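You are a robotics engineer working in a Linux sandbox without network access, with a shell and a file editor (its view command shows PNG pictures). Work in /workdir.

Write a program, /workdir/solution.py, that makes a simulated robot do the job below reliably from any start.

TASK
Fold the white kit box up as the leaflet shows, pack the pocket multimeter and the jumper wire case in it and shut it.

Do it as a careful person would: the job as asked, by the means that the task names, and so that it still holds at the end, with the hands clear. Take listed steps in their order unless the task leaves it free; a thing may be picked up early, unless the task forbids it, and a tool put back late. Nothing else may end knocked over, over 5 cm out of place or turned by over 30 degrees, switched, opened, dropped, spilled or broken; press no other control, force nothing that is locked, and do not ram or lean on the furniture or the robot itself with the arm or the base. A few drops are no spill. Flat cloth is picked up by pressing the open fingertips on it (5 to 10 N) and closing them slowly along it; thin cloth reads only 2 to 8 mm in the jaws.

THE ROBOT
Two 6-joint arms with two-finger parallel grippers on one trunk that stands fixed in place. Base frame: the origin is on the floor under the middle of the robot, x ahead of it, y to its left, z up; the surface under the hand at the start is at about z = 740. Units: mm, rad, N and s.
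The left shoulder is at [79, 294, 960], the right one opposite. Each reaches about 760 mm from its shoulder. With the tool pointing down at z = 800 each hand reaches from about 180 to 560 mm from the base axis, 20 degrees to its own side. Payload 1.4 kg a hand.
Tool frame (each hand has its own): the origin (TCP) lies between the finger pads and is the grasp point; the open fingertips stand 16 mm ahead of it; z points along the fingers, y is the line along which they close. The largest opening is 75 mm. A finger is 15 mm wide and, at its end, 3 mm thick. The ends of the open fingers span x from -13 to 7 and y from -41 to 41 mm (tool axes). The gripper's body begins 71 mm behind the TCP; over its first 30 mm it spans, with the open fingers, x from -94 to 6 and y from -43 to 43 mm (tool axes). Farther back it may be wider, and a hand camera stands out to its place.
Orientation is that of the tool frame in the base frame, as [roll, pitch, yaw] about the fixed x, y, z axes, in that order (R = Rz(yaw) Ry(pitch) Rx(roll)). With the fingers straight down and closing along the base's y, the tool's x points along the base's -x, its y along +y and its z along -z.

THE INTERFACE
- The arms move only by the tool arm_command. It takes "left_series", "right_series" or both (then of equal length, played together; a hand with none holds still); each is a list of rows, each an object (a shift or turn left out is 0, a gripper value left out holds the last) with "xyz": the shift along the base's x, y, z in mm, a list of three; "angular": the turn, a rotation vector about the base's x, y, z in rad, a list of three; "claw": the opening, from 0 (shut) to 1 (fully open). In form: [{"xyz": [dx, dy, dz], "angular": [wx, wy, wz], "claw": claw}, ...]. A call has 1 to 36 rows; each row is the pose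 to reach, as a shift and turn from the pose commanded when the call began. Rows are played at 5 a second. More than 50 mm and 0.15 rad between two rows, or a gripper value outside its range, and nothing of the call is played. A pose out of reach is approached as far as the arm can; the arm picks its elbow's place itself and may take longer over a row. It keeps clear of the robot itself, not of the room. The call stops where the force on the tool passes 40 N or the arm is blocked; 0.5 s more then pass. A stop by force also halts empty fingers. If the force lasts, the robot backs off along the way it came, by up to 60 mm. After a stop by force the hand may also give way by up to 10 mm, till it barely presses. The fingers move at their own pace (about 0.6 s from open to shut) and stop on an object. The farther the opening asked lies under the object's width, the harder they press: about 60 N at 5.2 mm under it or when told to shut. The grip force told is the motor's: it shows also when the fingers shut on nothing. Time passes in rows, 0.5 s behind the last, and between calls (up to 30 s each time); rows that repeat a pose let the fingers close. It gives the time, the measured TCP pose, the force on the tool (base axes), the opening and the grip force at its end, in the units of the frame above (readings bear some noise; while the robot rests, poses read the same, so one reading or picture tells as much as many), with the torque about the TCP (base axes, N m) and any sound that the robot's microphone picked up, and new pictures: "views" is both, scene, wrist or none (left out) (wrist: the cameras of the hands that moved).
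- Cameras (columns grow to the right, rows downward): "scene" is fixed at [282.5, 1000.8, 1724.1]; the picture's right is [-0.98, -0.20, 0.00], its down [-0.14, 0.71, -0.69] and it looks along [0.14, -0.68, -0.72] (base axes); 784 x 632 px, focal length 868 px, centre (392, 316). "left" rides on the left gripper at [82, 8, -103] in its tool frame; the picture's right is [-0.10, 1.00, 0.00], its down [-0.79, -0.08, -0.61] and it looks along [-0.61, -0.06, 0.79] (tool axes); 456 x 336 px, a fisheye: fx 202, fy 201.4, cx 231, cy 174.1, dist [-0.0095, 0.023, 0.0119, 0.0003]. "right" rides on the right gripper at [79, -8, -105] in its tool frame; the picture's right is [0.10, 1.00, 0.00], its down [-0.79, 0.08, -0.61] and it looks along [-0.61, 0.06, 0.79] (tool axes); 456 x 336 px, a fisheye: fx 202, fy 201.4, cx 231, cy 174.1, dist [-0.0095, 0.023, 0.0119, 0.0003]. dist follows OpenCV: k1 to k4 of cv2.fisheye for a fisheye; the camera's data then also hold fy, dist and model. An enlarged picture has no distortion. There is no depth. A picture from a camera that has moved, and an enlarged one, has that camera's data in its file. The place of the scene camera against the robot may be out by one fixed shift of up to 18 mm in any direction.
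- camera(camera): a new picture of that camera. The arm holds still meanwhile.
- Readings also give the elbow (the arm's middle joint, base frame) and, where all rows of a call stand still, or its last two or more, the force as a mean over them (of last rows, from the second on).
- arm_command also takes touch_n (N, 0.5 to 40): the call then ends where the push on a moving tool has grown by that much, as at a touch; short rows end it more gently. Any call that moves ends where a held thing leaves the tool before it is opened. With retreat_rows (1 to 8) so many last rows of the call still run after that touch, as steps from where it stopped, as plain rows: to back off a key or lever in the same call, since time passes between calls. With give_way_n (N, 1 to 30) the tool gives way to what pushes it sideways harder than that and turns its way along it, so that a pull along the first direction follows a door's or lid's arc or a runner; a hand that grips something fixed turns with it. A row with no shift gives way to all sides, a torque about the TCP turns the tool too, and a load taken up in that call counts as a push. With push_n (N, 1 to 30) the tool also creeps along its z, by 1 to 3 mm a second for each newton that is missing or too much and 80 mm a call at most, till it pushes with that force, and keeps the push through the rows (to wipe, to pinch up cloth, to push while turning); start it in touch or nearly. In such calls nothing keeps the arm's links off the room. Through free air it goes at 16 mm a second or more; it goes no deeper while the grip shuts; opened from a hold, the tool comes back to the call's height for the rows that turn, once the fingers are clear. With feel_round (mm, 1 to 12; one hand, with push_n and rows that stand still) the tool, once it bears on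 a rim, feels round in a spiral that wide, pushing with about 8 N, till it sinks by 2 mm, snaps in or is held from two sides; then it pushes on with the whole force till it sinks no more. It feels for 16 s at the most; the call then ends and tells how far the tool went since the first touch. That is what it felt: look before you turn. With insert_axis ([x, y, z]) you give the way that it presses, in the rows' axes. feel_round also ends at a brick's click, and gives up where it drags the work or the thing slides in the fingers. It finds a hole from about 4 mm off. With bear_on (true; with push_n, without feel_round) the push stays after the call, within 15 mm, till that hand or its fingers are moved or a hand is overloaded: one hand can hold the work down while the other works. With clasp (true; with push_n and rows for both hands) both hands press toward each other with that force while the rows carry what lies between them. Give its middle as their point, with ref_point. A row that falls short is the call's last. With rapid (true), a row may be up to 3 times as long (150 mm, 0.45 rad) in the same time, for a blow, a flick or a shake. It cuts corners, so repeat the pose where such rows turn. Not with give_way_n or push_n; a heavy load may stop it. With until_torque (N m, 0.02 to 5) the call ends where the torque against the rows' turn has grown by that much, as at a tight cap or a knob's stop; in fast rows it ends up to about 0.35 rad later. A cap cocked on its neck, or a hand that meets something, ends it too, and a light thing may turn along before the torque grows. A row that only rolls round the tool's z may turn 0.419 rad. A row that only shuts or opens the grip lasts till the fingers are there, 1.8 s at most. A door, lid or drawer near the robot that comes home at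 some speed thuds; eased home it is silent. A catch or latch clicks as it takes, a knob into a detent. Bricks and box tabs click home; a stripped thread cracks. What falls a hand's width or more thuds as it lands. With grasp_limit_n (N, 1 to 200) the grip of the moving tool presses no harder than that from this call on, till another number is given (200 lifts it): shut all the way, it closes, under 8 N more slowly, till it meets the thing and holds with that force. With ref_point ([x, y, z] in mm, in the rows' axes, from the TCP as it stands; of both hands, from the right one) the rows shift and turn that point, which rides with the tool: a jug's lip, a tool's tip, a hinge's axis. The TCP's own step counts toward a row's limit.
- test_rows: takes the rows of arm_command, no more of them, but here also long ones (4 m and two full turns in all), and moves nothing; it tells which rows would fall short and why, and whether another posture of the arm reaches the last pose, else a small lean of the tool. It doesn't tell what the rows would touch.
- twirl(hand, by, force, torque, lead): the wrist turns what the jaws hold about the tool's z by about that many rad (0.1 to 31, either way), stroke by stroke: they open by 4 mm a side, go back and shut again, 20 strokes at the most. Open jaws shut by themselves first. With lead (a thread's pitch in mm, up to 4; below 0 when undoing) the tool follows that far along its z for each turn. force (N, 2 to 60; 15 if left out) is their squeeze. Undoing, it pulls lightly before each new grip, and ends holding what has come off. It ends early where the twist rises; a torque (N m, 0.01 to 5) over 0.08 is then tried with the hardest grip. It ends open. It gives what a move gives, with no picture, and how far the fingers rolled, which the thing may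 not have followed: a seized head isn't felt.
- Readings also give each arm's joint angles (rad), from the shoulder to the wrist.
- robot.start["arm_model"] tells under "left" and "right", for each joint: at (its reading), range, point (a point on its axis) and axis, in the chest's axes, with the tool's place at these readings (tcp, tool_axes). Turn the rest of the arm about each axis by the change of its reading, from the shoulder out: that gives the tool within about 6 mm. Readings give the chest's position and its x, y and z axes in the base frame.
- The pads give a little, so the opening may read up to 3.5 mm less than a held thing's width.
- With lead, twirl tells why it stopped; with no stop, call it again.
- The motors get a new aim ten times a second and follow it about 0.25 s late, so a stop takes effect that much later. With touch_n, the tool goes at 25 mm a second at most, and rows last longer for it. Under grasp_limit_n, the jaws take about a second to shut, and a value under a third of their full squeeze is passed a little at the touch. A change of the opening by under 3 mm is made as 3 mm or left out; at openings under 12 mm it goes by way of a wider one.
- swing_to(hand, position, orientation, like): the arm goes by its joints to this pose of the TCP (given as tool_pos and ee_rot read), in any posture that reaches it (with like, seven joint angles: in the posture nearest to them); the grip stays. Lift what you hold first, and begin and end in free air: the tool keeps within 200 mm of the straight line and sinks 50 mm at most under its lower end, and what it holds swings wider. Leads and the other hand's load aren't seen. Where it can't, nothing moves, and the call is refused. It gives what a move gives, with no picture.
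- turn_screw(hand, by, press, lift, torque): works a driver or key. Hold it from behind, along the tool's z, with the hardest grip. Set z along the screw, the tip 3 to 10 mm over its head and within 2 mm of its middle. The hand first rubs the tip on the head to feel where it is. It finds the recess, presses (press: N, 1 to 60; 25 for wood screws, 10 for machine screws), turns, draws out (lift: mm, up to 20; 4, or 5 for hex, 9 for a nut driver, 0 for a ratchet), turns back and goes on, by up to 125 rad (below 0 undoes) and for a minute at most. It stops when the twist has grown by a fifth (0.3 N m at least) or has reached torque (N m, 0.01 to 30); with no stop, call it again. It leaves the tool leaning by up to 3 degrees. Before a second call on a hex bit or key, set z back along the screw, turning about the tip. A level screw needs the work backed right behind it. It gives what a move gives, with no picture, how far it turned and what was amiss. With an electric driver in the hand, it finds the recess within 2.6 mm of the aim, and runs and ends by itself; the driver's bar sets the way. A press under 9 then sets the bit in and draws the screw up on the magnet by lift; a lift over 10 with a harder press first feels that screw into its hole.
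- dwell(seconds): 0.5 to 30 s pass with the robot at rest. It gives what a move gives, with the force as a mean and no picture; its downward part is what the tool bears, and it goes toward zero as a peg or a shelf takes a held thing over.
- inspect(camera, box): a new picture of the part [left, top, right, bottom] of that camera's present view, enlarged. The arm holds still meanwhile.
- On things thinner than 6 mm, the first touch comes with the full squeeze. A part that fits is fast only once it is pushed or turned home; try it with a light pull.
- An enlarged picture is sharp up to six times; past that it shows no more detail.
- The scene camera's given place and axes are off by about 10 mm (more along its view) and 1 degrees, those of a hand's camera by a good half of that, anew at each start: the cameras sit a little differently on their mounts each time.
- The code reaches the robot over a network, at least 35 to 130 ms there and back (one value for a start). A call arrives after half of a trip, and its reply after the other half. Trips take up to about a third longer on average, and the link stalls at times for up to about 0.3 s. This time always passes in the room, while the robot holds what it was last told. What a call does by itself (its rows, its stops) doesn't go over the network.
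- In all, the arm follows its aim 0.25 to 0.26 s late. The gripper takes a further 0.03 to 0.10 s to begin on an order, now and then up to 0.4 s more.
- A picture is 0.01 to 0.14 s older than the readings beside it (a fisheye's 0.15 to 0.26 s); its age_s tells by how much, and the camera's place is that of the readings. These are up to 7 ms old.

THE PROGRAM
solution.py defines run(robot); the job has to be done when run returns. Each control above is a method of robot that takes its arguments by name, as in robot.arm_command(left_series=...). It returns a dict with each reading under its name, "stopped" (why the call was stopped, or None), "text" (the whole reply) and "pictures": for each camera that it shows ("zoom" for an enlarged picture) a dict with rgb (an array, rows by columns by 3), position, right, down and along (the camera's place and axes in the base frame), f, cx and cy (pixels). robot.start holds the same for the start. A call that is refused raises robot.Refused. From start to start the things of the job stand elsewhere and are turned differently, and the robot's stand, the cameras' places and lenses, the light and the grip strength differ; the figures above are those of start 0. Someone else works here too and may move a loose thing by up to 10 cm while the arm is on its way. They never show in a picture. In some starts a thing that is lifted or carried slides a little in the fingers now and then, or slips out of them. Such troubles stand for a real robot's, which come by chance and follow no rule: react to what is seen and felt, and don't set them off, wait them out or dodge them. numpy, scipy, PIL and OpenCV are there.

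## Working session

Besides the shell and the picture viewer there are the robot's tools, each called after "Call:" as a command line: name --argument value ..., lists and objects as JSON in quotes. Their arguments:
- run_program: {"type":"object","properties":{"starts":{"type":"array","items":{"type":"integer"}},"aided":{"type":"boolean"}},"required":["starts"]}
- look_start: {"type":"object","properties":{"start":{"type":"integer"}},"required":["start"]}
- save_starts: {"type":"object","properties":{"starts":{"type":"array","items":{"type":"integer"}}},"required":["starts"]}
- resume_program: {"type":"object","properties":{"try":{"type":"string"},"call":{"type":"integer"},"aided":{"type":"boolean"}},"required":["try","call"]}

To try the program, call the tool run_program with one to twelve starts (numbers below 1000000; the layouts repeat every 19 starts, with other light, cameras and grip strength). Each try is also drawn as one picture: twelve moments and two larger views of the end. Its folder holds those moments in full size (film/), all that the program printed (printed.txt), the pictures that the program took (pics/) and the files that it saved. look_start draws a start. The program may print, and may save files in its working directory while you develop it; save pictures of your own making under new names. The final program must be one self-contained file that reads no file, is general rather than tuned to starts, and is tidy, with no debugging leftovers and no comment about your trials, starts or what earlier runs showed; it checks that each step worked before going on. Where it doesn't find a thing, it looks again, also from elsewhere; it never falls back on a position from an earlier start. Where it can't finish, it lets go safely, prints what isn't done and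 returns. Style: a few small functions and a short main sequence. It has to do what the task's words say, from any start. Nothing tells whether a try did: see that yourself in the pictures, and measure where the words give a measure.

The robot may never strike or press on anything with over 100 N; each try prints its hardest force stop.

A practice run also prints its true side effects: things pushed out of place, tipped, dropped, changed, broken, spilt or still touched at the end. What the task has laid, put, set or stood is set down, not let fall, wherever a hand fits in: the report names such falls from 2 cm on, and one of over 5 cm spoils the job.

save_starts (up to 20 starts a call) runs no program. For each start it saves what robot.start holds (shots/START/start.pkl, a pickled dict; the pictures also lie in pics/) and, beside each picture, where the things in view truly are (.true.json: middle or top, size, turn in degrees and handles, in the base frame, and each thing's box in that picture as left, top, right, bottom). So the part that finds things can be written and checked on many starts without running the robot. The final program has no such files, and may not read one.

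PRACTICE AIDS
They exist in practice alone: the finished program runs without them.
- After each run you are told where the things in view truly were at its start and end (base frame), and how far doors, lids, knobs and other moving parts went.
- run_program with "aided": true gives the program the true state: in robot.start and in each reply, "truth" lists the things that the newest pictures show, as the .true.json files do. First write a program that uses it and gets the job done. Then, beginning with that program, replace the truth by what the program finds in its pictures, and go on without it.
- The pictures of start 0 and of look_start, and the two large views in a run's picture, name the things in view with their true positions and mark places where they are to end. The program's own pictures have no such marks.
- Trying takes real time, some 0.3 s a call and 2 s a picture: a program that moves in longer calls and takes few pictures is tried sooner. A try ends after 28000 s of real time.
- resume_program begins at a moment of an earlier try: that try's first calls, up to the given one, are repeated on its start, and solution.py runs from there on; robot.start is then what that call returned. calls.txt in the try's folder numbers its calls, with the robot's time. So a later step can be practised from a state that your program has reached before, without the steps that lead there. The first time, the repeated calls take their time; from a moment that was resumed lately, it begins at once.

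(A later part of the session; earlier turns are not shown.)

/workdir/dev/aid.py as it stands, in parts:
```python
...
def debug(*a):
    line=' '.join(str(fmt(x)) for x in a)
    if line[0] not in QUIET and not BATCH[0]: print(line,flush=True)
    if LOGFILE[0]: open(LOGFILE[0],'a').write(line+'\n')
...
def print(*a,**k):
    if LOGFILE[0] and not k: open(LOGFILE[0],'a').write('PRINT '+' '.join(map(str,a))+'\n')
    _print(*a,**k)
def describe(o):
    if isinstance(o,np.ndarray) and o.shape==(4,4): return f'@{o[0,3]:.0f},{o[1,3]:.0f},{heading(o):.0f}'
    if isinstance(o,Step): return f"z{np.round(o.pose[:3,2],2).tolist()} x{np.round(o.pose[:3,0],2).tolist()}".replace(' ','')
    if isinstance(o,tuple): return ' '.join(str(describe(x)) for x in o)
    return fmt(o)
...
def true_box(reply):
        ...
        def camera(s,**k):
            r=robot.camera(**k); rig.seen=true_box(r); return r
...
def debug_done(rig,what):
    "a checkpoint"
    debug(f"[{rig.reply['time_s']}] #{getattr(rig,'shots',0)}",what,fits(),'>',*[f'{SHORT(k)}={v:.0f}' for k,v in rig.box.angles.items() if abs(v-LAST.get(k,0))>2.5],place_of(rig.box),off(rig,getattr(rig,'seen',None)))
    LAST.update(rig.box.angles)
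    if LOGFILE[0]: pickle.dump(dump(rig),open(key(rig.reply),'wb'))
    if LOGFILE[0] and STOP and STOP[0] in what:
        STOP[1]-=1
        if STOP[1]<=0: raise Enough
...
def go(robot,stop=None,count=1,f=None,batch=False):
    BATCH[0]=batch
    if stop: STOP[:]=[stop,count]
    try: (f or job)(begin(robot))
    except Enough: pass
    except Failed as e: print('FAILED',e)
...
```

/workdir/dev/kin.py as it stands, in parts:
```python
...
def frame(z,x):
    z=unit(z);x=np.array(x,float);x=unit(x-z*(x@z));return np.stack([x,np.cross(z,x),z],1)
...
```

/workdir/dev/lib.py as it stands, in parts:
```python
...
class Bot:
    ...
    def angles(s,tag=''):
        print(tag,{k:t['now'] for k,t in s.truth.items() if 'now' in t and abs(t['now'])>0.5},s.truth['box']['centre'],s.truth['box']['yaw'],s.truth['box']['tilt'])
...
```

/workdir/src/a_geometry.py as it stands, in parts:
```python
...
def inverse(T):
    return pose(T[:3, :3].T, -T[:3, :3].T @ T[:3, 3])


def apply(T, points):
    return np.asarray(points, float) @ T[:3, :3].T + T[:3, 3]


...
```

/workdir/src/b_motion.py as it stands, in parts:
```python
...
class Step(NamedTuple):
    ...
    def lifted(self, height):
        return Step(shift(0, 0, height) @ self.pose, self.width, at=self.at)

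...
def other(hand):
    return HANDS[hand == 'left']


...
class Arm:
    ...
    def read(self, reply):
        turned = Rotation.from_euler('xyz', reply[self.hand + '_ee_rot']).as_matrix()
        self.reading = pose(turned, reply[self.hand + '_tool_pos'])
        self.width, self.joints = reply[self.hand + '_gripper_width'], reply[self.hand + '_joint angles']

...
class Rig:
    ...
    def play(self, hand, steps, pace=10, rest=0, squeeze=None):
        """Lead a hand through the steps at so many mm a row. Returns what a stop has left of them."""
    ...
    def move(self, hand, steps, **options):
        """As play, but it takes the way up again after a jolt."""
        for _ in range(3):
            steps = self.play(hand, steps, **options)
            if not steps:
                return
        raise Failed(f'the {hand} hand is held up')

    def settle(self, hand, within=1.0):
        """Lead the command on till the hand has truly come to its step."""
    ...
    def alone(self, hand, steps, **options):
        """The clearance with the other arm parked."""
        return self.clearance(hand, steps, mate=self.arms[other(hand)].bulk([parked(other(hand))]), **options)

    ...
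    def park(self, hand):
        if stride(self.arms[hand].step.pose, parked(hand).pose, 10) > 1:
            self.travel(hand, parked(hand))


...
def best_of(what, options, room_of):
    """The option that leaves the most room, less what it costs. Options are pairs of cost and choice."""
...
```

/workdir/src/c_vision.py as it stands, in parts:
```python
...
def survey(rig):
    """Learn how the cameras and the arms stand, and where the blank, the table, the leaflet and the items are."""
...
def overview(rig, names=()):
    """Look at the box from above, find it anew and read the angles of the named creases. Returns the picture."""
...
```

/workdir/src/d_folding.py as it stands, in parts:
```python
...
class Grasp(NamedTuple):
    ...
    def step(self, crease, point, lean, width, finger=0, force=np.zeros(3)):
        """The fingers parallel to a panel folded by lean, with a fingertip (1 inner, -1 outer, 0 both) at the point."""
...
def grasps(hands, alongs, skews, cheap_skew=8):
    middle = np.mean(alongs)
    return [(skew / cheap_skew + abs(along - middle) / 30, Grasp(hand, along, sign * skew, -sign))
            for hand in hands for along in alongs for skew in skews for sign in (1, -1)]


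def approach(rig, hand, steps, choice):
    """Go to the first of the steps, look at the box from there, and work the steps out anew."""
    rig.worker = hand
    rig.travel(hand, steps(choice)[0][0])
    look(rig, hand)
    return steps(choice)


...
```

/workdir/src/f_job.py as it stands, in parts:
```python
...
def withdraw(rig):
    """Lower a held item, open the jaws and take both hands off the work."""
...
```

```bash
cd /workdir; cat dev/nipsum.py; python dev/nipsum.py 087; ls; ls dev; sed -n '/^def nip/,/^def pinching/p' dev/src_084/d_folding.py; cat dev/x_nip.py
```

```text
import sys,glob,re
for d in sorted(glob.glob(f'runs/{sys.argv[1]}_*')):
    print(d); out=''
    for l in open(d+'/log.txt'):
        if l.startswith('NIP'): out=l.strip()[4:].replace(', ',',')
        elif ' plan raise' in ' '+l: out+=' '+' '.join(l.split()[-6:-2])
        elif ' closed ' in l: out+=' c'+re.search(r' w([\d.]+)',l)[1][:2]
        elif ' rocked ' in l: out+=' r'+re.search(r' w([\d.]+)',l)[1][:2]+'('+' '.join(re.findall(r'(?:ls|rs|rlw|llw|lfp|iw|wt)=(-?\d+)',l))+')'
        elif l.startswith(('STOP','FAIL','PRINT')): out+='\n     '+l.strip()[:190]+'\n    '
        elif ' nip ' in l: print(' ',out,'=>',l.split('>')[1].strip()[:70])
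runs/087_start0
  left side [(1,1),12,22,0] left -40 0 1 c65 r58(36) c68
     STOP 98.5 row 11 (left hand): the force on the tool passed its limit at 40 [] 11/18 q [ 39  51  99  43  71 -33] dq [ -1   7   1 -10   3  -4] gap 59 F [ 1 -1  0]
     r47(16) => ls=20 352,144,22.2 | d3,1,0.5 ls=16
  right side [(0.8,1,1),10,20,0] left 0 0 -1 c62 r13(4) => rs=9 353,144,22.1 | d4,1,0.6 rs=4
  right lid wing [(1,1),8,18,6] left 65 0 -1 c60 r0.(16) => rs=5 rlw=3 352,146,22.0 | d4,-1,0.8 ls=16 rlw=0
  wall top [(1,1),12,22,0] right 15 -12 1 c49 r46(16 12 26) c49 r41(16 5 40) => wt=5 iw=10 355,143,22.3 | d3,3,0.3 ls=16 wt=-1 iw=17
  lid flap [(0.8,1,1),10,20,0] left 30 0 -1 c52 r44(16 -1 17 28) c45 r39(16 -1 17 42) c39 r33(16 -1 17 49) => lfp=24 353,144,22.1 | d4,1,0.6 ls=16 wt=-1 iw=17 lfp=49
runs/087_start12
  left side [(1,1),12,22,0] right 0 0 -1 c68 r61(37) c61 r52(52) => ls=24 392,4,-17.5 | d-0,2,0.3
  right side [(0.8,1,1),10,20,0] right 40 -12 1 c69 r14() => 390,5,-17.3 | d2,1,0.1
  right lid wing [(1,1),8,18,6] left 65 0 -1 c55 r0.() => rlw=6 393,5,-17.4 | d-1,1,0.3 rlw=0
  wall top [(1,1),12,22,0] right -15 0 1 c67 r47(26 14 0) c48 r47(27 16 0) => wt=4 iw=10 391,4,-17.2 | d1,2,0.0 wt=8 iw=16 rlw=0
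  lid flap [(0.8,1,1),10,20,0] left 0 0 -1 c62 r0.(8 16 6) => lfp=9 392,5,-17.5 | d1,1,0.4 wt=8 iw=1
runs/087_start3
  left side [(1,1),8,18,6] left 0 0 -1 c61 r0.()
     STOP 82.1  ['; short by 0.0 mm and 0.052 rad)'] 1/2 q [-2 65 72 66 98 76] dq [ 0  4  2 -9  2  2] gap 51 F [1 0 2]
     => 499,265,-15.2 | d-3,3,0.5
  right side [(1,1),12,22,0] right 0 0 1
     FAIL no room to raise the right side
     => 500,266,-15.1 | d-3,1,0.4
  right lid wing [(0.8,1,1),10,20,0] left 65 0 -1
     FAIL no room to raise the right lid wing
     => 500,269,-15.0 | d-3,-1,0.3
  wall top [(1,1),8,18,6] right -15 -24 1
     FAIL no room to raise the wall top
     => 500,268,-14.9 | d-3,0,0.2
  lid flap [(1,1),12,22,0] left -30 24 -1 c46 r0.()
     STOP 145.3 row 2 (left hand): the arm was blocked; the commanded pose is no [] 2/2 q [-24  57  93  18  88 -45] dq [ 0  6  4 11 -2  1] gap 133 F [ 0 -1  0]
     => 498,271,-14.9 | d-1,-3,0.1
runs/087_start4
  left side [(0.8,1,1),10,20,0] left 0 0 1 c66 r0.() => ls=-3 492,103,21.7 | d-2,-2,-0.1 ls=0
  right side [(1,1),8,18,6] left -40 24 -1 c55 r0.(0)
     STOP 121.2 row 2 (left hand): the arm was blocked (hand on something outsid [] 2/2 q [ 18  50 108   4  86 -51] dq [ 0  6  3 13 -2  2] gap 129 F [-1  0  0]
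     => 492,101,21.6 | d-2,-1,0.0 ls=0
  right lid wing [(1,1),12,22,0] left 65 0 -1 c48 r0.() => rlw=6 492,103,21.8 | d-2,-2,-0.2 rlw=0
  wall top [(0.8,1,1),10,20,0] right 15 -24 1 c55 r48(16 15 0) c48 r43(9 28 0) c43 r40(6 41 0) => wt=3 iw=12 491,102,21.8 | d-1,-1,-0.2 iw=17 rlw=0
  lid flap [(1,1),8,18,6] left 0 0 -1 c54 r0.(1 17) => rlw=2 lfp=4 490,103,21.7 | d-1,-3,-0.1 wt=1 iw=17 lfp=0
runs/087_start8
  left side [(0.8,1,1),10,20,0] left 0 0 -1 c54 r10(7) => ls=7 371,166,-31.9 | d-5,2,0.5
  right side [(1,1),8,18,6] left 0 0 -1 c69 r0.() => 372,167,-31.6 | d-5,0,0.4
  right lid wing [(1,1),12,22,0] left 80 -24 1 c57 r0.() => rlw=9 373,168,-31.6 | d-5,-0,0.3 rlw=0
  wall top [(0.8,1,1),10,20,0] right -15 0 1
     FAIL no room to raise the wall top
     => 372,167,-31.3 | d-5,-1,0.1 rlw=0
  lid flap [(1,1),8,18,6] left -30 0 -1 c59 r0.(0 10) => rlw=3 lfp=15 374,166,-31.6 | d-6,-1,0.3 rlw=0 lfp=10
all_scene.png
at.sh
data.pkl
dev
fk.py
geo.py
go.sh
last.sh
lg.sh
m.png
m2.png
mont.py
pics
rect.png
rect.py
rectall.py
runs
shots
solution.py
src
start0
__pycache__
aid.py
armmodel.py
body.py
cal.py
ck_carried.pkl
ck_ears.pkl
ck_flaps.pkl
ck_front.pkl
ck_held.pkl
ck_latched.pkl
ck_lid.pkl
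ck_nipped.pkl
ck_parked.pkl
ck_propped.pkl
ck_rolled.pkl
ck_sides.pkl
ck_squeezed.pkl
ck_upright.pkl
collfit.py
collfit2.py
d5.pkl
dry.py
ed.py
fake.py
fingers.py
fit0.py
handeye.py
kin.py
lib.py
map.py
model.py
mounts.pkl
nipsum.py
old_clamp.py
old_lever.py
old_lever2.py
old_nip.py
old_nip2.py
refine.py
replay.py
s_back.py
s_flaps.py
s_shoehorn.py
scan.py
shot.py
spheres.pkl
src_076
src_084
states
stiff.py
t.py
t2.py
views.pkl
views.py
x15.py
x_nip.py
def nip(rig, name, gap=6, force=20):
    """Raise a flat panel's edge off the table: one finger pins the card inside the crease, the other lifts the edge.

    A first small lift leaves the edge a little up, so that the next ones get a good hold of it."""
    depth, alongs, hands, rock = EDGES[name]
    width = min(depth + gap + 20, WIDEST - 2)
    pin, level = np.array([depth + gap - width, CARD / 2, 0]), 90 - np.degrees(CARD / width)

    def steps(grasp):
        crease = rig.box.crease(name)
        down = grasp.step(crease, pin, level - 1, width, 1)
        pressed = down._replace(force=-force * Z, at=down.at * (1, 0.65, 1))
        rocked = [grasp.step(crease, pin, level + lean, width - gap * min(lean + 1, 3) / 3 - lean / 4, 1, -force * Z)
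                  for lean in (0, 2, 5, 0.6 * rock, rock)]
        return [down.lifted(50), down.lifted(8), down.lifted(-5), pressed], rocked

    def lift(rocking):
        rig.move(hand, [pressing._replace(width=min(arm.width + 3, width))], pace=14)
        shut = [step._replace(width=0) for step in rocking]
        rig.play(hand, shut[:3], pace=4, squeeze=10)
        if arm.width > depth - 12:
            rig.play(hand, shut[3:], pace=12, rest=10)
        held = arm.width > depth - 12
        peek(rig, ' rocked', hand)
        rig.play(hand, [arm.step._replace(width=min(arm.width + 10, WIDEST))], rest=1)
        return held

    def room(grasp):
        outer_finger = apply(rig.box.crease(name), (depth + gap, 0, grasp.along))
        return min(rig.alone(grasp.hand, sum(steps(grasp), [])[::2]), 3 * on_top(rig.table, outer_finger) - 12)

    grasp = best_of('raise the ' + name, grasps(hands, alongs, (0, 12, 24), 2), room)
    hand, arm = grasp.hand, rig.arms[grasp.hand]
    if len(hands) == 1:
        hold(rig, other(hand), sum(steps(grasp), [])[::2])
    else:
        rig.park(other(hand))
    (above, near, landing, pressing), rocked = approach(rig, hand, steps, grasp)
    rig.move(hand, [above, near], pace=20, rest=1, squeeze=FIRM)
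    rig.settle(hand)
    rig.move(hand, [landing], pace=4)
    raised = 22 if all(lift(rocked[:count]) for count in (4, 5, 5, 5)) else 8
    rig.move(hand, [arm.step.lifted(0), arm.step.lifted(45)], pace=20)
    rig.belief.expect(rolled(0, raised) if name == 'wall top' else {name: raised})


def pinching(grasp, crease, depth, now, lean=84):
def nip_test(rig, name, trials, gap=6, pics=()):
    depth, alongs, hands, rock = EDGES[name]
    width = min(depth + gap + 20, WIDEST - 2)
    pin, level = np.array([depth + gap - width, CARD / 2, 0]), 90 - np.degrees(CARD / width)
    def steps(grasp):
        down = grasp.step(rig.box.crease(name), pin, level - 1, width, 1)
        return [down.lifted(50), down.lifted(8), down.lifted(-5), down._replace(force=-20*Z)], []
    grasp = best_of('raise the ' + name, grasps(hands, alongs, (0, 12, 24), 2), lambda g: rig.alone(g.hand, steps(g)[0]))
    hand, arm = grasp.hand, rig.arms[grasp.hand]
    rig.park(other(hand))
    for k,(force, share, close, squeeze) in enumerate(trials):
        (above, near, landing, _), _ = approach(rig, hand, steps, grasp)
        crease = rig.box.crease(name); out=[]
        def note(tag):
            C=inverse(crease); tips=sorted([apply(C@arm.pose,(0,s*arm.width/2,16))[:2].round(1).tolist() for s in (1,-1)])
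            out.append(f"{tag} w{arm.width} g{rig.reply[hand+'_gripper_force']:.0f} {tips}".replace(', ',','))
            if k in pics: rig.robot.inspect(camera=hand, box=[130,110,330,240])
        def at(lean, w, share):
            s=grasp.step(crease, pin, level + lean, w, 1, -force*Z)
            return s._replace(at=s.at*(1,1-2*share,1))
        rig.move(hand, [above, near], pace=20, rest=1, squeeze=FIRM)
        rig.settle(hand)
        rig.move(hand, [landing], pace=4)
        rig.move(hand, [at(-1,width,share)], pace=14); note('P')
        if close: rig.move(hand, [at(-1,width-gap,share)._replace(width=width-close)], pace=14, rest=3); note('C')
        rig.play(hand, [at(-1,width-gap,share)._replace(width=0)], pace=14, rest=5, squeeze=squeeze); note('S')
        rig.play(hand, [at(2,width-gap,0)._replace(width=0),at(5,width-gap,0)._replace(width=0)], pace=4, rest=3); note('R')
        t=true_box(rig.robot.camera(camera=hand))
        rig.play(hand, [arm.step._replace(width=min(arm.width + 10, WIDEST))], rest=1)
        rig.move(hand, [arm.step.lifted(0), arm.step.lifted(45)], pace=20)
        print((force,share,close,squeeze),*out,'true',round(t.angles[name],1),off(rig,t)[:16])
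```

```bash
cd /workdir; cat > dev/x_nip2.py <<'E'
def nip_test(rig, name, trials, gap=6, pics=()):
    depth, alongs, hands, *_ = EDGES[name]
    width = min(depth + gap + 20, WIDEST - 2)
    pin, level = np.array([depth + gap - width, CARD / 2, 0]), 90 - np.degrees(CARD / width)
    def steps(grasp):
        down = grasp.step(rig.box.crease(name), pin, level - 1, width, 1)
        return [down.lifted(50), down.lifted(8), down.lifted(-5), down._replace(force=-26*Z)], []
    grasp = best_of('raise the ' + name, grasps(hands, alongs, (0, 12, 24), 2), lambda g: rig.alone(g.hand, steps(g)[0]))
    hand, arm = grasp.hand, rig.arms[grasp.hand]
    rig.park(other(hand)); print(name,describe(grasp))
    for k,(force, squeeze, inward, calls, pace) in enumerate(trials):
      try:
        (above, near, landing, _), _ = approach(rig, hand, steps, grasp)
        crease = rig.box.crease(name); out=[]
        def note(tag,truth=False):
            C=inverse(crease); tips=sorted([apply(C@arm.pose,(0,s*arm.width/2,16))[:2].round(1).tolist() for s in (1,-1)])
            s=f"{tag}{arm.width:.1f}"
            debug(' note',tag,arm.width,rig.reply[hand+'_gripper_force'],tips,rig.reply[hand+'_contact_force'],rig.reply[hand+'_moment'])
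            if truth: s+=f"({true_box(rig.robot.camera(camera=hand)).angles[name]:.0f})"
            out.append(s)
            if k in pics: rig.robot.inspect(camera=hand, box=[130,110,330,240])
        def at(lean, w, share, push=0):
            s=grasp.step(crease, pin, level + lean, w, 1, -force*Z-push*crease[:3,0])
            return s._replace(at=s.at*(1,1-2*share,1))
        rig.move(hand, [above, near], pace=20, rest=1, squeeze=FIRM)
        rig.settle(hand)
        rig.move(hand, [landing], pace=4)
        rig.move(hand, [at(-1,width,.3)], pace=14)
        for _ in range(4):
            before = arm.width
            rig.play(hand, [at(-1,width-gap,.3,inward)._replace(width=0)], pace=14, rest=2, squeeze=squeeze)
            if before - 1.5 < arm.width or arm.width < depth - 12: break
        note('c')
        for leans in calls:
            if arm.width>depth-12:
                rig.play(hand, [at(l,width-gap,0,inward)._replace(width=0) for l in leans], pace=pace); note('r',True)
        rig.play(hand, [arm.step._replace(width=min(arm.width + 10, WIDEST))], rest=1)
        rig.move(hand, [arm.step.lifted(0), arm.step.lifted(45)], pace=20)
        print('T',force,squeeze,inward,len(calls),pace,*out)
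      except Failed as e: print('F',e); withdraw(rig); overview(rig)
E
cat > solution.py <<'E'
exec(open('/workdir/dev/aid.py').read())
exec(open('/workdir/dev/x_nip2.py').read())
def test(rig):
    survey(rig); debug_done(rig,'survey')
    one,many=[(2,10)],[(2,4),(6,),(8,),(10,)]
    T=[(20,10,0,many,5),(20,10,0,one,5),(20,10,0,one,14),(26,16,0,one,5),(20,10,6,one,5),(26,16,0,many,5),(26,22,0,one,14),(20,10,0,one,30)]
    nip_test(rig,'left side' if rig.box.frame[0,3]>400 or rig.box.frame[1,3]<100 else 'right side',T,pics=(0,))
def run(robot):
    go(robot,f=test,batch=True)
E
```

```text
(no output)
```

Call:
run_program --starts '[0,4,8,12,10]' --aided true

```text
start 0: the program ran to its end; ended at 222 s after 173 calls; force stops 0; side effects: none; picture: runs/088_start0/film.png
truly, at the start (base frame, mm): white kit box middle [355.0, 145.0, 741.0], turned 22.0 degrees; pocket multimeter middle [308.0, -149.0, 751.0], turned 38.0 degrees; white kit box inside top [354.0, 147.0, 743.0], turned 22.0 degrees; jumper wire case middle [461.0, -93.0, 749.0], turned -78.0 degrees; white kit box back wall middle [315.0, 243.0, 741.0], turned to -0.0 degrees (shut 90.0, open 0.0); white kit box left front ear middle [284.0, 0.0, 741.0], turned to -0.0 degrees (shut 90.0, open 0.0); white kit box right side middle [466.0, 191.0, 741.0], turned to 0.0 degrees (shut 90.0, open 0.0); white kit box right back ear middle [426.0, 288.0, 741.0], turned to 0.0 degrees (shut 90.0, open 0.0); white kit box left side middle [243.0, 100.0, 741.0], turned to 0.0 degrees (shut 90.0, open 0.0); white kit box inner wall middle [415.0, -1.0, 741.0], turned to 0.0 degrees (shut 90.0, open 0.0); white kit box left back ear middle [204.0, 197.0, 741.0], turned to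 0.0 degrees (shut 90.0, open 0.0); white kit box front wall middle [395.0, 48.0, 741.0], turned to -0.0 degrees (shut 90.0, open 0.0); white kit box wall top middle [405.0, 23.0, 741.0], turned to -0.0 degrees (shut 90.0, open 0.0); white kit box lid middle [277.0, 335.0, 741.0], turned to -0.0 degrees (shut 90.0, open 0.0); white kit box right front ear middle [506.0, 92.0, 741.0], turned to -0.0 degrees (shut 90.0, open 0.0); white kit box right lid wing middle [377.0, 380.0, 741.0], turned to 0.0 degrees (shut 90.0, open 0.0)
truly, at the end (base frame, mm): white kit box middle [364.0, 149.0, 741.0], turned 23.0 degrees; pocket multimeter middle [308.0, -149.0, 751.0], turned 38.0 degrees; white kit box inside top [363.0, 150.0, 743.0], turned 23.0 degrees; jumper wire case middle [461.0, -93.0, 749.0], turned -78.0 degrees; white kit box right side middle [475.0, 195.0, 742.0], turned to 0.1 degrees (shut 90.0, open 0.0); white kit box right back ear middle [434.0, 292.0, 742.0], turned to 0.5 degrees (shut 90.0, open 0.0); white kit box right front ear middle [516.0, 96.0, 742.0], turned to 0.2 degrees (shut 90.0, open 0.0); white kit box back wall middle [323.0, 246.0, 742.0], turned to 0.1 degrees (shut 90.0, open 0.0); white kit box front wall middle [405.0, 52.0, 742.0], turned to 0.0 degrees (shut 90.0, open 0.0); white kit box wall top middle [415.0, 27.0, 742.0], turned to -0.0 degrees (shut 90.0, open 0.0); white kit box inner wall middle [426.0, 3.0, 742.0], turned to -0.0 degrees (shut 90.0, open 0.0); white kit box right lid wing middle [385.0, 383.0, 742.0], turned to 0.3 degrees (shut 90.0, open 0.0); white kit box left side middle [253.0, 102.0, 742.0], turned to 0.1 degrees (shut 90.0, open 0.0); white kit box lid middle [284.0, 338.0, 742.0], turned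 to -0.1 degrees (shut 90.0, open 0.0); leaflet middle [708.0, 232.0, 873.0], turned -104.0 degrees; white kit box left back ear middle [213.0, 199.0, 742.0], turned to 0.3 degrees (shut 90.0, open 0.0)
truly, parts that move: white kit box back wall turns from 90 (shut) to 0 (open) degrees: -0 at the start, -0 to 0.1 on the way, 0.1 at the end; white kit box left front ear turns from 90 (shut) to 0 (open) degrees: -0 at the start, -0 to 0.1 on the way, 0.1 at the end; white kit box right side turns from 90 (shut) to 0 (open) degrees: 0 at the start, 0 to 13.7 on the way, 0.1 at the end; white kit box right back ear turns from 90 (shut) to 0 (open) degrees: 0 at the start, 0 to 0.5 on the way, 0.5 at the end; white kit box left side turns from 90 (shut) to 0 (open) degrees: 0 at the start, 0 to 0.1 on the way, 0.1 at the end; white kit box inner wall turns from 90 (shut) to 0 (open) degrees: 0 at the start, 0 to 0 on the way, -0 at the end; white kit box left back ear turns from 90 (shut) to 0 (open) degrees: 0 at the start, 0 to 0.3 on the way, 0.3 at the end; white kit box front wall turns from 90 (shut) to 0 (open) degrees: -0 at the start, -0 to 0.1 on the way, 0 at the end
right side left 0 0 -1
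T 20 10 0 4 5 c60.5 r60.4(6) r60.2(8) r60.0(11) r59.8(13)
T 20 10 0 1 5 c65.3 r62.4(13)
T 20 10 0 1 14 c67.7 r62.2(11)
T 26 16 0 1 5 c62.2 r61.2(12)
T 20 10 6 1 5 c64.6 r61.0(12)
T 26 16 0 4 5 c60.4 r60.0(6) r59.8(8) r59.8(10) r59.3(13)
T 26 22 0 1 14 c60.9 r60.2(14)
T 20 10 0 1 30 c68.3 r53.6(0)

start 4: the program ran to its end; ended at 224 s after 165 calls; force stops 0; side effects: none; picture: runs/088_start4/film.png
truly, at the start (base frame, mm): white kit box middle [493.0, 102.0, 741.0], turned 22.0 degrees; pocket multimeter middle [454.0, -315.0, 751.0], turned 154.0 degrees; white kit box inside top [492.0, 103.0, 743.0], turned 22.0 degrees; jumper wire case middle [720.0, -138.0, 749.0], turned 144.0 degrees; white kit box lid flap middle [381.0, 381.0, 741.0], turned to 0.0 degrees (shut 90.0, open 0.0); white kit box lid middle [417.0, 292.0, 741.0], turned to 0.0 degrees (shut 90.0, open 0.0); white kit box right lid wing middle [518.0, 336.0, 741.0], turned to 0.0 degrees (shut 90.0, open 0.0); white kit box left lid wing middle [313.0, 255.0, 741.0], turned to 0.0 degrees (shut 90.0, open 0.0); white kit box back wall middle [454.0, 200.0, 741.0], turned to -0.0 degrees (shut 90.0, open 0.0); white kit box right back ear middle [565.0, 243.0, 741.0], turned to 0.0 degrees (shut 90.0, open 0.0); white kit box left back ear middle [342.0, 155.0, 741.0], turned to 0.0 degrees (shut 90.0, open 0.0)
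truly, at the end (base frame, mm): white kit box middle [483.0, 97.0, 741.0], turned 21.0 degrees; pocket multimeter middle [454.0, -315.0, 751.0], turned 154.0 degrees; white kit box inside top [483.0, 99.0, 743.0], turned 21.0 degrees; jumper wire case middle [720.0, -138.0, 749.0], turned 144.0 degrees; white kit box left side middle [371.0, 54.0, 742.0], turned to 0.1 degrees (shut 90.0, open 0.0); white kit box left back ear middle [334.0, 152.0, 742.0], turned to 0.4 degrees (shut 90.0, open 0.0); white kit box left front ear middle [410.0, -46.0, 742.0], turned to 0.3 degrees (shut 90.0, open 0.0); white kit box back wall middle [445.0, 196.0, 742.0], turned to 0.1 degrees (shut 90.0, open 0.0); white kit box front wall middle [521.0, -1.0, 742.0], turned to 0.0 degrees (shut 90.0, open 0.0); white kit box wall top middle [531.0, -26.0, 742.0], turned to -0.0 degrees (shut 90.0, open 0.0); white kit box inner wall middle [540.0, -50.0, 742.0], turned to -0.0 degrees (shut 90.0, open 0.0); white kit box left lid wing middle [305.0, 252.0, 742.0], turned to 0.0 degrees (shut 90.0, open 0.0); white kit box right side middle [595.0, 141.0, 742.0], turned to 0.0 degrees (shut 90.0, open 0.0); white kit box lid middle [409.0, 289.0, 742.0], turned to -0.1 degrees (shut 90.0, open 0.0); white kit box right back ear middle [557.0, 238.0, 742.0], turned to 0.3 degrees (shut 90.0, open 0.0); white kit box right front ear middle [634.0, 41.0, 742.0], turned to 0.1 degrees (shut 90.0, open 0.0)
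truly, parts that move: white kit box lid flap turns from 90 (shut) to 0 (open) degrees: 0 at the start, 0 to 0 on the way, 0 at the end; white kit box lid turns from 90 (shut) to 0 (open) degrees: 0 at the start, -0.1 to 0 on the way, -0.1 at the end; white kit box right lid wing turns from 90 (shut) to 0 (open) degrees: 0 at the start, 0 to 0 on the way, 0 at the end; white kit box left lid wing turns from 90 (shut) to 0 (open) degrees: 0 at the start, 0 to 0 on the way, 0 at the end; white kit box back wall turns from 90 (shut) to 0 (open) degrees: -0 at the start, -0 to 0.1 on the way, 0.1 at the end; white kit box right back ear turns from 90 (shut) to 0 (open) degrees: 0 at the start, 0 to 0.3 on the way, 0.3 at the end; white kit box left back ear turns from 90 (shut) to 0 (open) degrees: 0 at the start, 0 to 0.4 on the way, 0.4 at the end; white kit box left side turns from 90 (shut) to 0 (open) degrees: 0 at the start, 0 to 13.2 on the way, 0.1 at the end
left side left 0 0 1
T 20 10 0 4 5 c68.4 r62.4(6) r62.4(8) r62.4(11) r62.0(13)
T 20 10 0 1 5 c64.0 r61.6(12)
T 20 10 0 1 14 c57.6 r57.2(12)
T 26 16 0 1 5 c63.6 r63.2(12)
T 20 10 6 1 5 c62.4 r62.0(12)
T 26 16 0 4 5 c61.2 r61.2(4) r60.8(7) r60.8(10) r60.8(12)
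T 26 22 0 1 14 c56.8 r56.4(13)
T 20 10 0 1 30 c66.8 r56.4(0)

start 8: the program ran to its end; ended at 229 s after 169 calls; force stops 1, the hardest at 40 N; side effects: none; picture: runs/088_start8/film.png
truly, at the start (base frame, mm): white kit box middle [370.0, 169.0, 741.0], turned -31.0 degrees; pocket multimeter middle [262.0, -174.0, 751.0], turned -84.0 degrees; white kit box inside top [370.0, 170.0, 743.0], turned -31.0 degrees; jumper wire case middle [541.0, -139.0, 749.0], turned 62.0 degrees; white kit box left side middle [267.0, 231.0, 741.0], turned to 0.0 degrees (shut 90.0, open 0.0); white kit box back wall middle [424.0, 259.0, 741.0], turned to -0.0 degrees (shut 90.0, open 0.0); white kit box front wall middle [315.0, 79.0, 741.0], turned to -0.0 degrees (shut 90.0, open 0.0); white kit box left back ear middle [321.0, 320.0, 741.0], turned to 0.0 degrees (shut 90.0, open 0.0); white kit box wall top middle [301.0, 56.0, 741.0], turned to -0.0 degrees (shut 90.0, open 0.0); white kit box left front ear middle [211.0, 139.0, 741.0], turned to -0.0 degrees (shut 90.0, open 0.0); white kit box right side middle [472.0, 107.0, 741.0], turned to 0.0 degrees (shut 90.0, open 0.0); white kit box inner wall middle [288.0, 33.0, 741.0], turned to 0.0 degrees (shut 90.0, open 0.0); white kit box right back ear middle [526.0, 196.0, 741.0], turned to 0.0 degrees (shut 90.0, open 0.0); white kit box right front ear middle [417.0, 15.0, 741.0], turned to -0.0 degrees (shut 90.0, open 0.0); white kit box lid middle [476.0, 345.0, 741.0], turned to 0.0 degrees (shut 90.0, open 0.0); white kit box left lid wing middle [383.0, 404.0, 741.0], turned to 0.0 degrees (shut 90.0, open 0.0)
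truly, at the end (base frame, mm): white kit box middle [370.0, 168.0, 741.0], turned -31.0 degrees; pocket multimeter middle [262.0, -174.0, 751.0], turned -84.0 degrees; white kit box inside top [371.0, 169.0, 743.0], turned -31.0 degrees; jumper wire case middle [541.0, -139.0, 749.0], turned 62.0 degrees; white kit box right side middle [473.0, 106.0, 742.0], turned to 0.1 degrees (shut 90.0, open 0.0); white kit box right back ear middle [527.0, 195.0, 742.0], turned to 0.5 degrees (shut 90.0, open 0.0); white kit box right front ear middle [417.0, 14.0, 742.0], turned to 0.3 degrees (shut 90.0, open 0.0); white kit box back wall middle [424.0, 258.0, 742.0], turned to 0.1 degrees (shut 90.0, open 0.0); white kit box front wall middle [315.0, 78.0, 742.0], turned to 0.2 degrees (shut 90.0, open 0.0); white kit box wall top middle [301.0, 55.0, 742.0], turned to -0.0 degrees (shut 90.0, open 0.0); white kit box inner wall middle [288.0, 32.0, 742.0], turned to -0.0 degrees (shut 90.0, open 0.0); white kit box right lid wing middle [572.0, 289.0, 742.0], turned to 0.1 degrees (shut 90.0, open 0.0); white kit box left side middle [267.0, 230.0, 742.0], turned to 0.1 degrees (shut 90.0, open 0.0); leaflet middle [703.0, 154.0, 873.0], turned -94.0 degrees; white kit box lid middle [476.0, 344.0, 742.0], turned to -0.1 degrees (shut 90.0, open 0.0); white kit box left back ear middle [321.0, 320.0, 742.0], turned to 0.1 degrees (shut 90.0, open 0.0)
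truly, parts that move: white kit box left side turns from 90 (shut) to 0 (open) degrees: 0 at the start, 0 to 0.1 on the way, 0.1 at the end; white kit box back wall turns from 90 (shut) to 0 (open) degrees: -0 at the start, -0 to 0.2 on the way, 0.1 at the end; white kit box front wall turns from 90 (shut) to 0 (open) degrees: -0 at the start, -0 to 0.3 on the way, 0.2 at the end; white kit box left back ear turns from 90 (shut) to 0 (open) degrees: 0 at the start, 0 to 0.1 on the way, 0.1 at the end; white kit box wall top turns from 90 (shut) to 0 (open) degrees: -0 at the start, -0 to -0 on the way, -0 at the end; white kit box left front ear turns from 90 (shut) to 0 (open) degrees: -0 at the start, -0 to 0.1 on the way, 0.1 at the end; white kit box right side turns from 90 (shut) to 0 (open) degrees: 0 at the start, 0 to 14 on the way, 0.1 at the end; white kit box inner wall turns from 90 (shut) to 0 (open) degrees: 0 at the start, 0 to 0 on the way, -0 at the end
right side left 0 0 -1
T 20 10 0 4 5 c58.9 r57.0(6) r56.8(9) r56.8(11) r56.6(14)
T 20 10 0 1 5 c66.9 r58.0(14)
T 20 10 0 1 14 c62.1 r59.3(14)
T 26 16 0 1 5 c58.7 r58.0(14)
T 20 10 6 1 5 c56.8 r54.1(12)
T 26 16 0 4 5 c59.1 r58.7(6) r58.4(8) r58.2(11) r58.2(14)
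T 26 22 0 1 14 c37.7 r16.8(0)
T 20 10 0 1 30 c60.3 r20.9(0)

start 12: the program ran to its end; ended at 224 s after 172 calls; force stops 1, the hardest at 40 N; side effects: none; picture: runs/088_start12/film.png
truly, at the start (base frame, mm): white kit box middle [396.0, 5.0, 741.0], turned -17.0 degrees; pocket multimeter middle [362.0, -304.0, 751.0], turned 4.0 degrees; white kit box inside top [396.0, 7.0, 743.0], turned -17.0 degrees; jumper wire case middle [537.0, -260.0, 749.0], turned -156.0 degrees; white kit box left side middle [281.0, 40.0, 741.0], turned to 0.0 degrees (shut 90.0, open 0.0); white kit box left front ear middle [250.0, -62.0, 741.0], turned to -0.0 degrees (shut 90.0, open 0.0); white kit box inner wall middle [350.0, -147.0, 741.0], turned to 0.0 degrees (shut 90.0, open 0.0); white kit box left back ear middle [312.0, 140.0, 741.0], turned to 0.0 degrees (shut 90.0, open 0.0); white kit box wall top middle [357.0, -121.0, 741.0], turned to -0.0 degrees (shut 90.0, open 0.0); white kit box front wall middle [365.0, -96.0, 741.0], turned to -0.0 degrees (shut 90.0, open 0.0); white kit box back wall middle [427.0, 106.0, 741.0], turned to -0.0 degrees (shut 90.0, open 0.0); white kit box right front ear middle [479.0, -133.0, 741.0], turned to -0.0 degrees (shut 90.0, open 0.0); white kit box left lid wing middle [352.0, 237.0, 741.0], turned to 0.0 degrees (shut 90.0, open 0.0); white kit box right side middle [511.0, -30.0, 741.0], turned to 0.0 degrees (shut 90.0, open 0.0); white kit box lid middle [456.0, 201.0, 741.0], turned to 0.0 degrees (shut 90.0, open 0.0); white kit box right back ear middle [541.0, 70.0, 741.0], turned to 0.0 degrees (shut 90.0, open 0.0)
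truly, at the end (base frame, mm): white kit box middle [385.0, 7.0, 741.0], turned -18.0 degrees; pocket multimeter middle [362.0, -304.0, 751.0], turned 4.0 degrees; white kit box inside top [385.0, 9.0, 743.0], turned -18.0 degrees; jumper wire case middle [537.0, -260.0, 749.0], turned -156.0 degrees; white kit box left side middle [270.0, 44.0, 742.0], turned to 0.1 degrees (shut 90.0, open 0.0); white kit box left front ear middle [238.0, -58.0, 742.0], turned to 0.3 degrees (shut 90.0, open 0.0); white kit box left back ear middle [303.0, 144.0, 742.0], turned to 0.6 degrees (shut 90.0, open 0.0); white kit box front wall middle [353.0, -93.0, 742.0], turned to 0.1 degrees (shut 90.0, open 0.0); white kit box back wall middle [417.0, 108.0, 742.0], turned to 0.1 degrees (shut 90.0, open 0.0); white kit box wall top middle [345.0, -118.0, 742.0], turned to -0.0 degrees (shut 90.0, open 0.0); white kit box inner wall middle [337.0, -144.0, 742.0], turned to -0.0 degrees (shut 90.0, open 0.0); white kit box left lid wing middle [344.0, 239.0, 742.0], turned to 0.0 degrees (shut 90.0, open 0.0); white kit box right side middle [499.0, -29.0, 742.0], turned to 0.0 degrees (shut 90.0, open 0.0); white kit box lid middle [448.0, 203.0, 742.0], turned to -0.1 degrees (shut 90.0, open 0.0); white kit box right front ear middle [466.0, -132.0, 742.0], turned to 0.1 degrees (shut 90.0, open 0.0); white kit box right back ear middle [531.0, 70.0, 742.0], turned to 0.4 degrees (shut 90.0, open 0.0)
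truly, parts that move: white kit box left side turns from 90 (shut) to 0 (open) degrees: 0 at the start, 0 to 13.1 on the way, 0.1 at the end; white kit box left front ear turns from 90 (shut) to 0 (open) degrees: -0 at the start, -0 to 0.3 on the way, 0.3 at the end; white kit box inner wall turns from 90 (shut) to 0 (open) degrees: 0 at the start, 0 to 0 on the way, -0 at the end; white kit box left back ear turns from 90 (shut) to 0 (open) degrees: 0 at the start, 0 to 0.6 on the way, 0.6 at the end; white kit box wall top turns from 90 (shut) to 0 (open) degrees: -0 at the start, -0 to -0 on the way, -0 at the end; white kit box front wall turns from 90 (shut) to 0 (open) degrees: -0 at the start, -0 to 0.2 on the way, 0.1 at the end; white kit box back wall turns from 90 (shut) to 0 (open) degrees: -0 at the start, -0 to 0.1 on the way, 0.1 at the end; white kit box right front ear turns from 90 (shut) to 0 (open) degrees: -0 at the start, -0 to 0.1 on the way, 0.1 at the end
left side right 0 0 -1
T 20 10 0 4 5 c65.7 r65.5(5) r65.0(7) r62.5(10) r62.5(12)
T 20 10 0 1 5 c67.5 r62.3(13)
T 20 10 0 1 14 c63.1 r49.8(0)
T 26 16 0 1 5 c62.1 r61.4(13)
T 20 10 6 1 5 c64.6 r63.8(13)
T 26 16 0 4 5 c62.1 r61.8(5) r61.8(8) r61.6(10) r61.4(12)
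T 26 22 0 1 14 c59.7 r59.1(12)
T 20 10 0 1 30 c61.8 r61.2(12)

start 10: the program ran to its end; ended at 53 s after 32 calls; force stops 0; side effects: none; picture: runs/088_start10/film.png
truly, at the start (base frame, mm): white kit box middle [316.0, 71.0, 741.0], turned 11.0 degrees; pocket multimeter middle [384.0, -183.0, 751.0], turned -14.0 degrees; white kit box inside top [316.0, 72.0, 743.0], turned 11.0 degrees; jumper wire case middle [508.0, -180.0, 749.0], turned -176.0 degrees; white kit box left side middle [198.0, 48.0, 741.0], turned to 0.0 degrees (shut 90.0, open 0.0); white kit box front wall middle [336.0, -33.0, 741.0], turned to -0.0 degrees (shut 90.0, open 0.0); white kit box back wall middle [296.0, 174.0, 741.0], turned to -0.0 degrees (shut 90.0, open 0.0); white kit box left front ear middle [219.0, -58.0, 741.0], turned to -0.0 degrees (shut 90.0, open 0.0); white kit box left back ear middle [179.0, 151.0, 741.0], turned to 0.0 degrees (shut 90.0, open 0.0); white kit box wall top middle [341.0, -59.0, 741.0], turned to -0.0 degrees (shut 90.0, open 0.0); white kit box inner wall middle [346.0, -85.0, 741.0], turned to 0.0 degrees (shut 90.0, open 0.0); white kit box right side middle [434.0, 93.0, 741.0], turned to 0.0 degrees (shut 90.0, open 0.0); white kit box right front ear middle [455.0, -12.0, 741.0], turned to -0.0 degrees (shut 90.0, open 0.0); white kit box right back ear middle [414.0, 196.0, 741.0], turned to 0.0 degrees (shut 90.0, open 0.0); white kit box lid middle [277.0, 272.0, 741.0], turned to 0.0 degrees (shut 90.0, open 0.0); white kit box left lid wing middle [168.0, 254.0, 741.0], turned to 0.0 degrees (shut 90.0, open 0.0)
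truly, at the end (base frame, mm): white kit box middle [316.0, 71.0, 741.0], turned 11.0 degrees; pocket multimeter middle [384.0, -183.0, 751.0], turned -14.0 degrees; white kit box inside top [316.0, 72.0, 743.0], turned 11.0 degrees; jumper wire case middle [508.0, -180.0, 749.0], turned -176.0 degrees; white kit box inner wall middle [346.0, -85.0, 741.0], turned to 0.0 degrees (shut 90.0, open 0.0); white kit box lid flap middle [259.0, 366.0, 741.0], turned to 0.0 degrees (shut 90.0, open 0.0); white kit box wall top middle [341.0, -59.0, 741.0], turned to -0.0 degrees (shut 90.0, open 0.0); white kit box left front ear middle [219.0, -58.0, 741.0], turned to -0.0 degrees (shut 90.0, open 0.0); white kit box front wall middle [336.0, -33.0, 741.0], turned to -0.0 degrees (shut 90.0, open 0.0); white kit box right lid wing middle [385.0, 296.0, 741.0], turned to 0.0 degrees (shut 90.0, open 0.0); white kit box lid middle [277.0, 272.0, 741.0], turned to 0.0 degrees (shut 90.0, open 0.0); white kit box right front ear middle [455.0, -12.0, 741.0], turned to -0.0 degrees (shut 90.0, open 0.0); white kit box left lid wing middle [168.0, 254.0, 741.0], turned to 0.0 degrees (shut 90.0, open 0.0); white kit box back wall middle [296.0, 174.0, 741.0], turned to -0.0 degrees (shut 90.0, open 0.0); white kit box right back ear middle [414.0, 196.0, 741.0], turned to 0.0 degrees (shut 90.0, open 0.0); white kit box left side middle [198.0, 48.0, 741.0], turned to 0.0 degrees (shut 90.0, open 0.0)
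truly, parts that move: white kit box left side turns from 90 (shut) to 0 (open) degrees: 0 at the start, 0 to 0 on the way, 0 at the end; white kit box front wall turns from 90 (shut) to 0 (open) degrees: -0 at the start, -0 to -0 on the way, -0 at the end; white kit box back wall turns from 90 (shut) to 0 (open) degrees: -0 at the start, -0 to -0 on the way, -0 at the end; white kit box left front ear turns from 90 (shut) to 0 (open) degrees: -0 at the start, -0 to -0 on the way, -0 at the end; white kit box left back ear turns from 90 (shut) to 0 (open) degrees: 0 at the start, 0 to 0 on the way, 0 at the end; white kit box wall top turns from 90 (shut) to 0 (open) degrees: -0 at the start, -0 to -0 on the way, -0 at the end; white kit box inner wall turns from 90 (shut) to 0 (open) degrees: 0 at the start, 0 to 0 on the way, 0 at the end; white kit box right side turns from 90 (shut) to 0 (open) degrees: 0 at the start, 0 to 0 on the way, 0 at the end
FAILED no room to raise the left side
```

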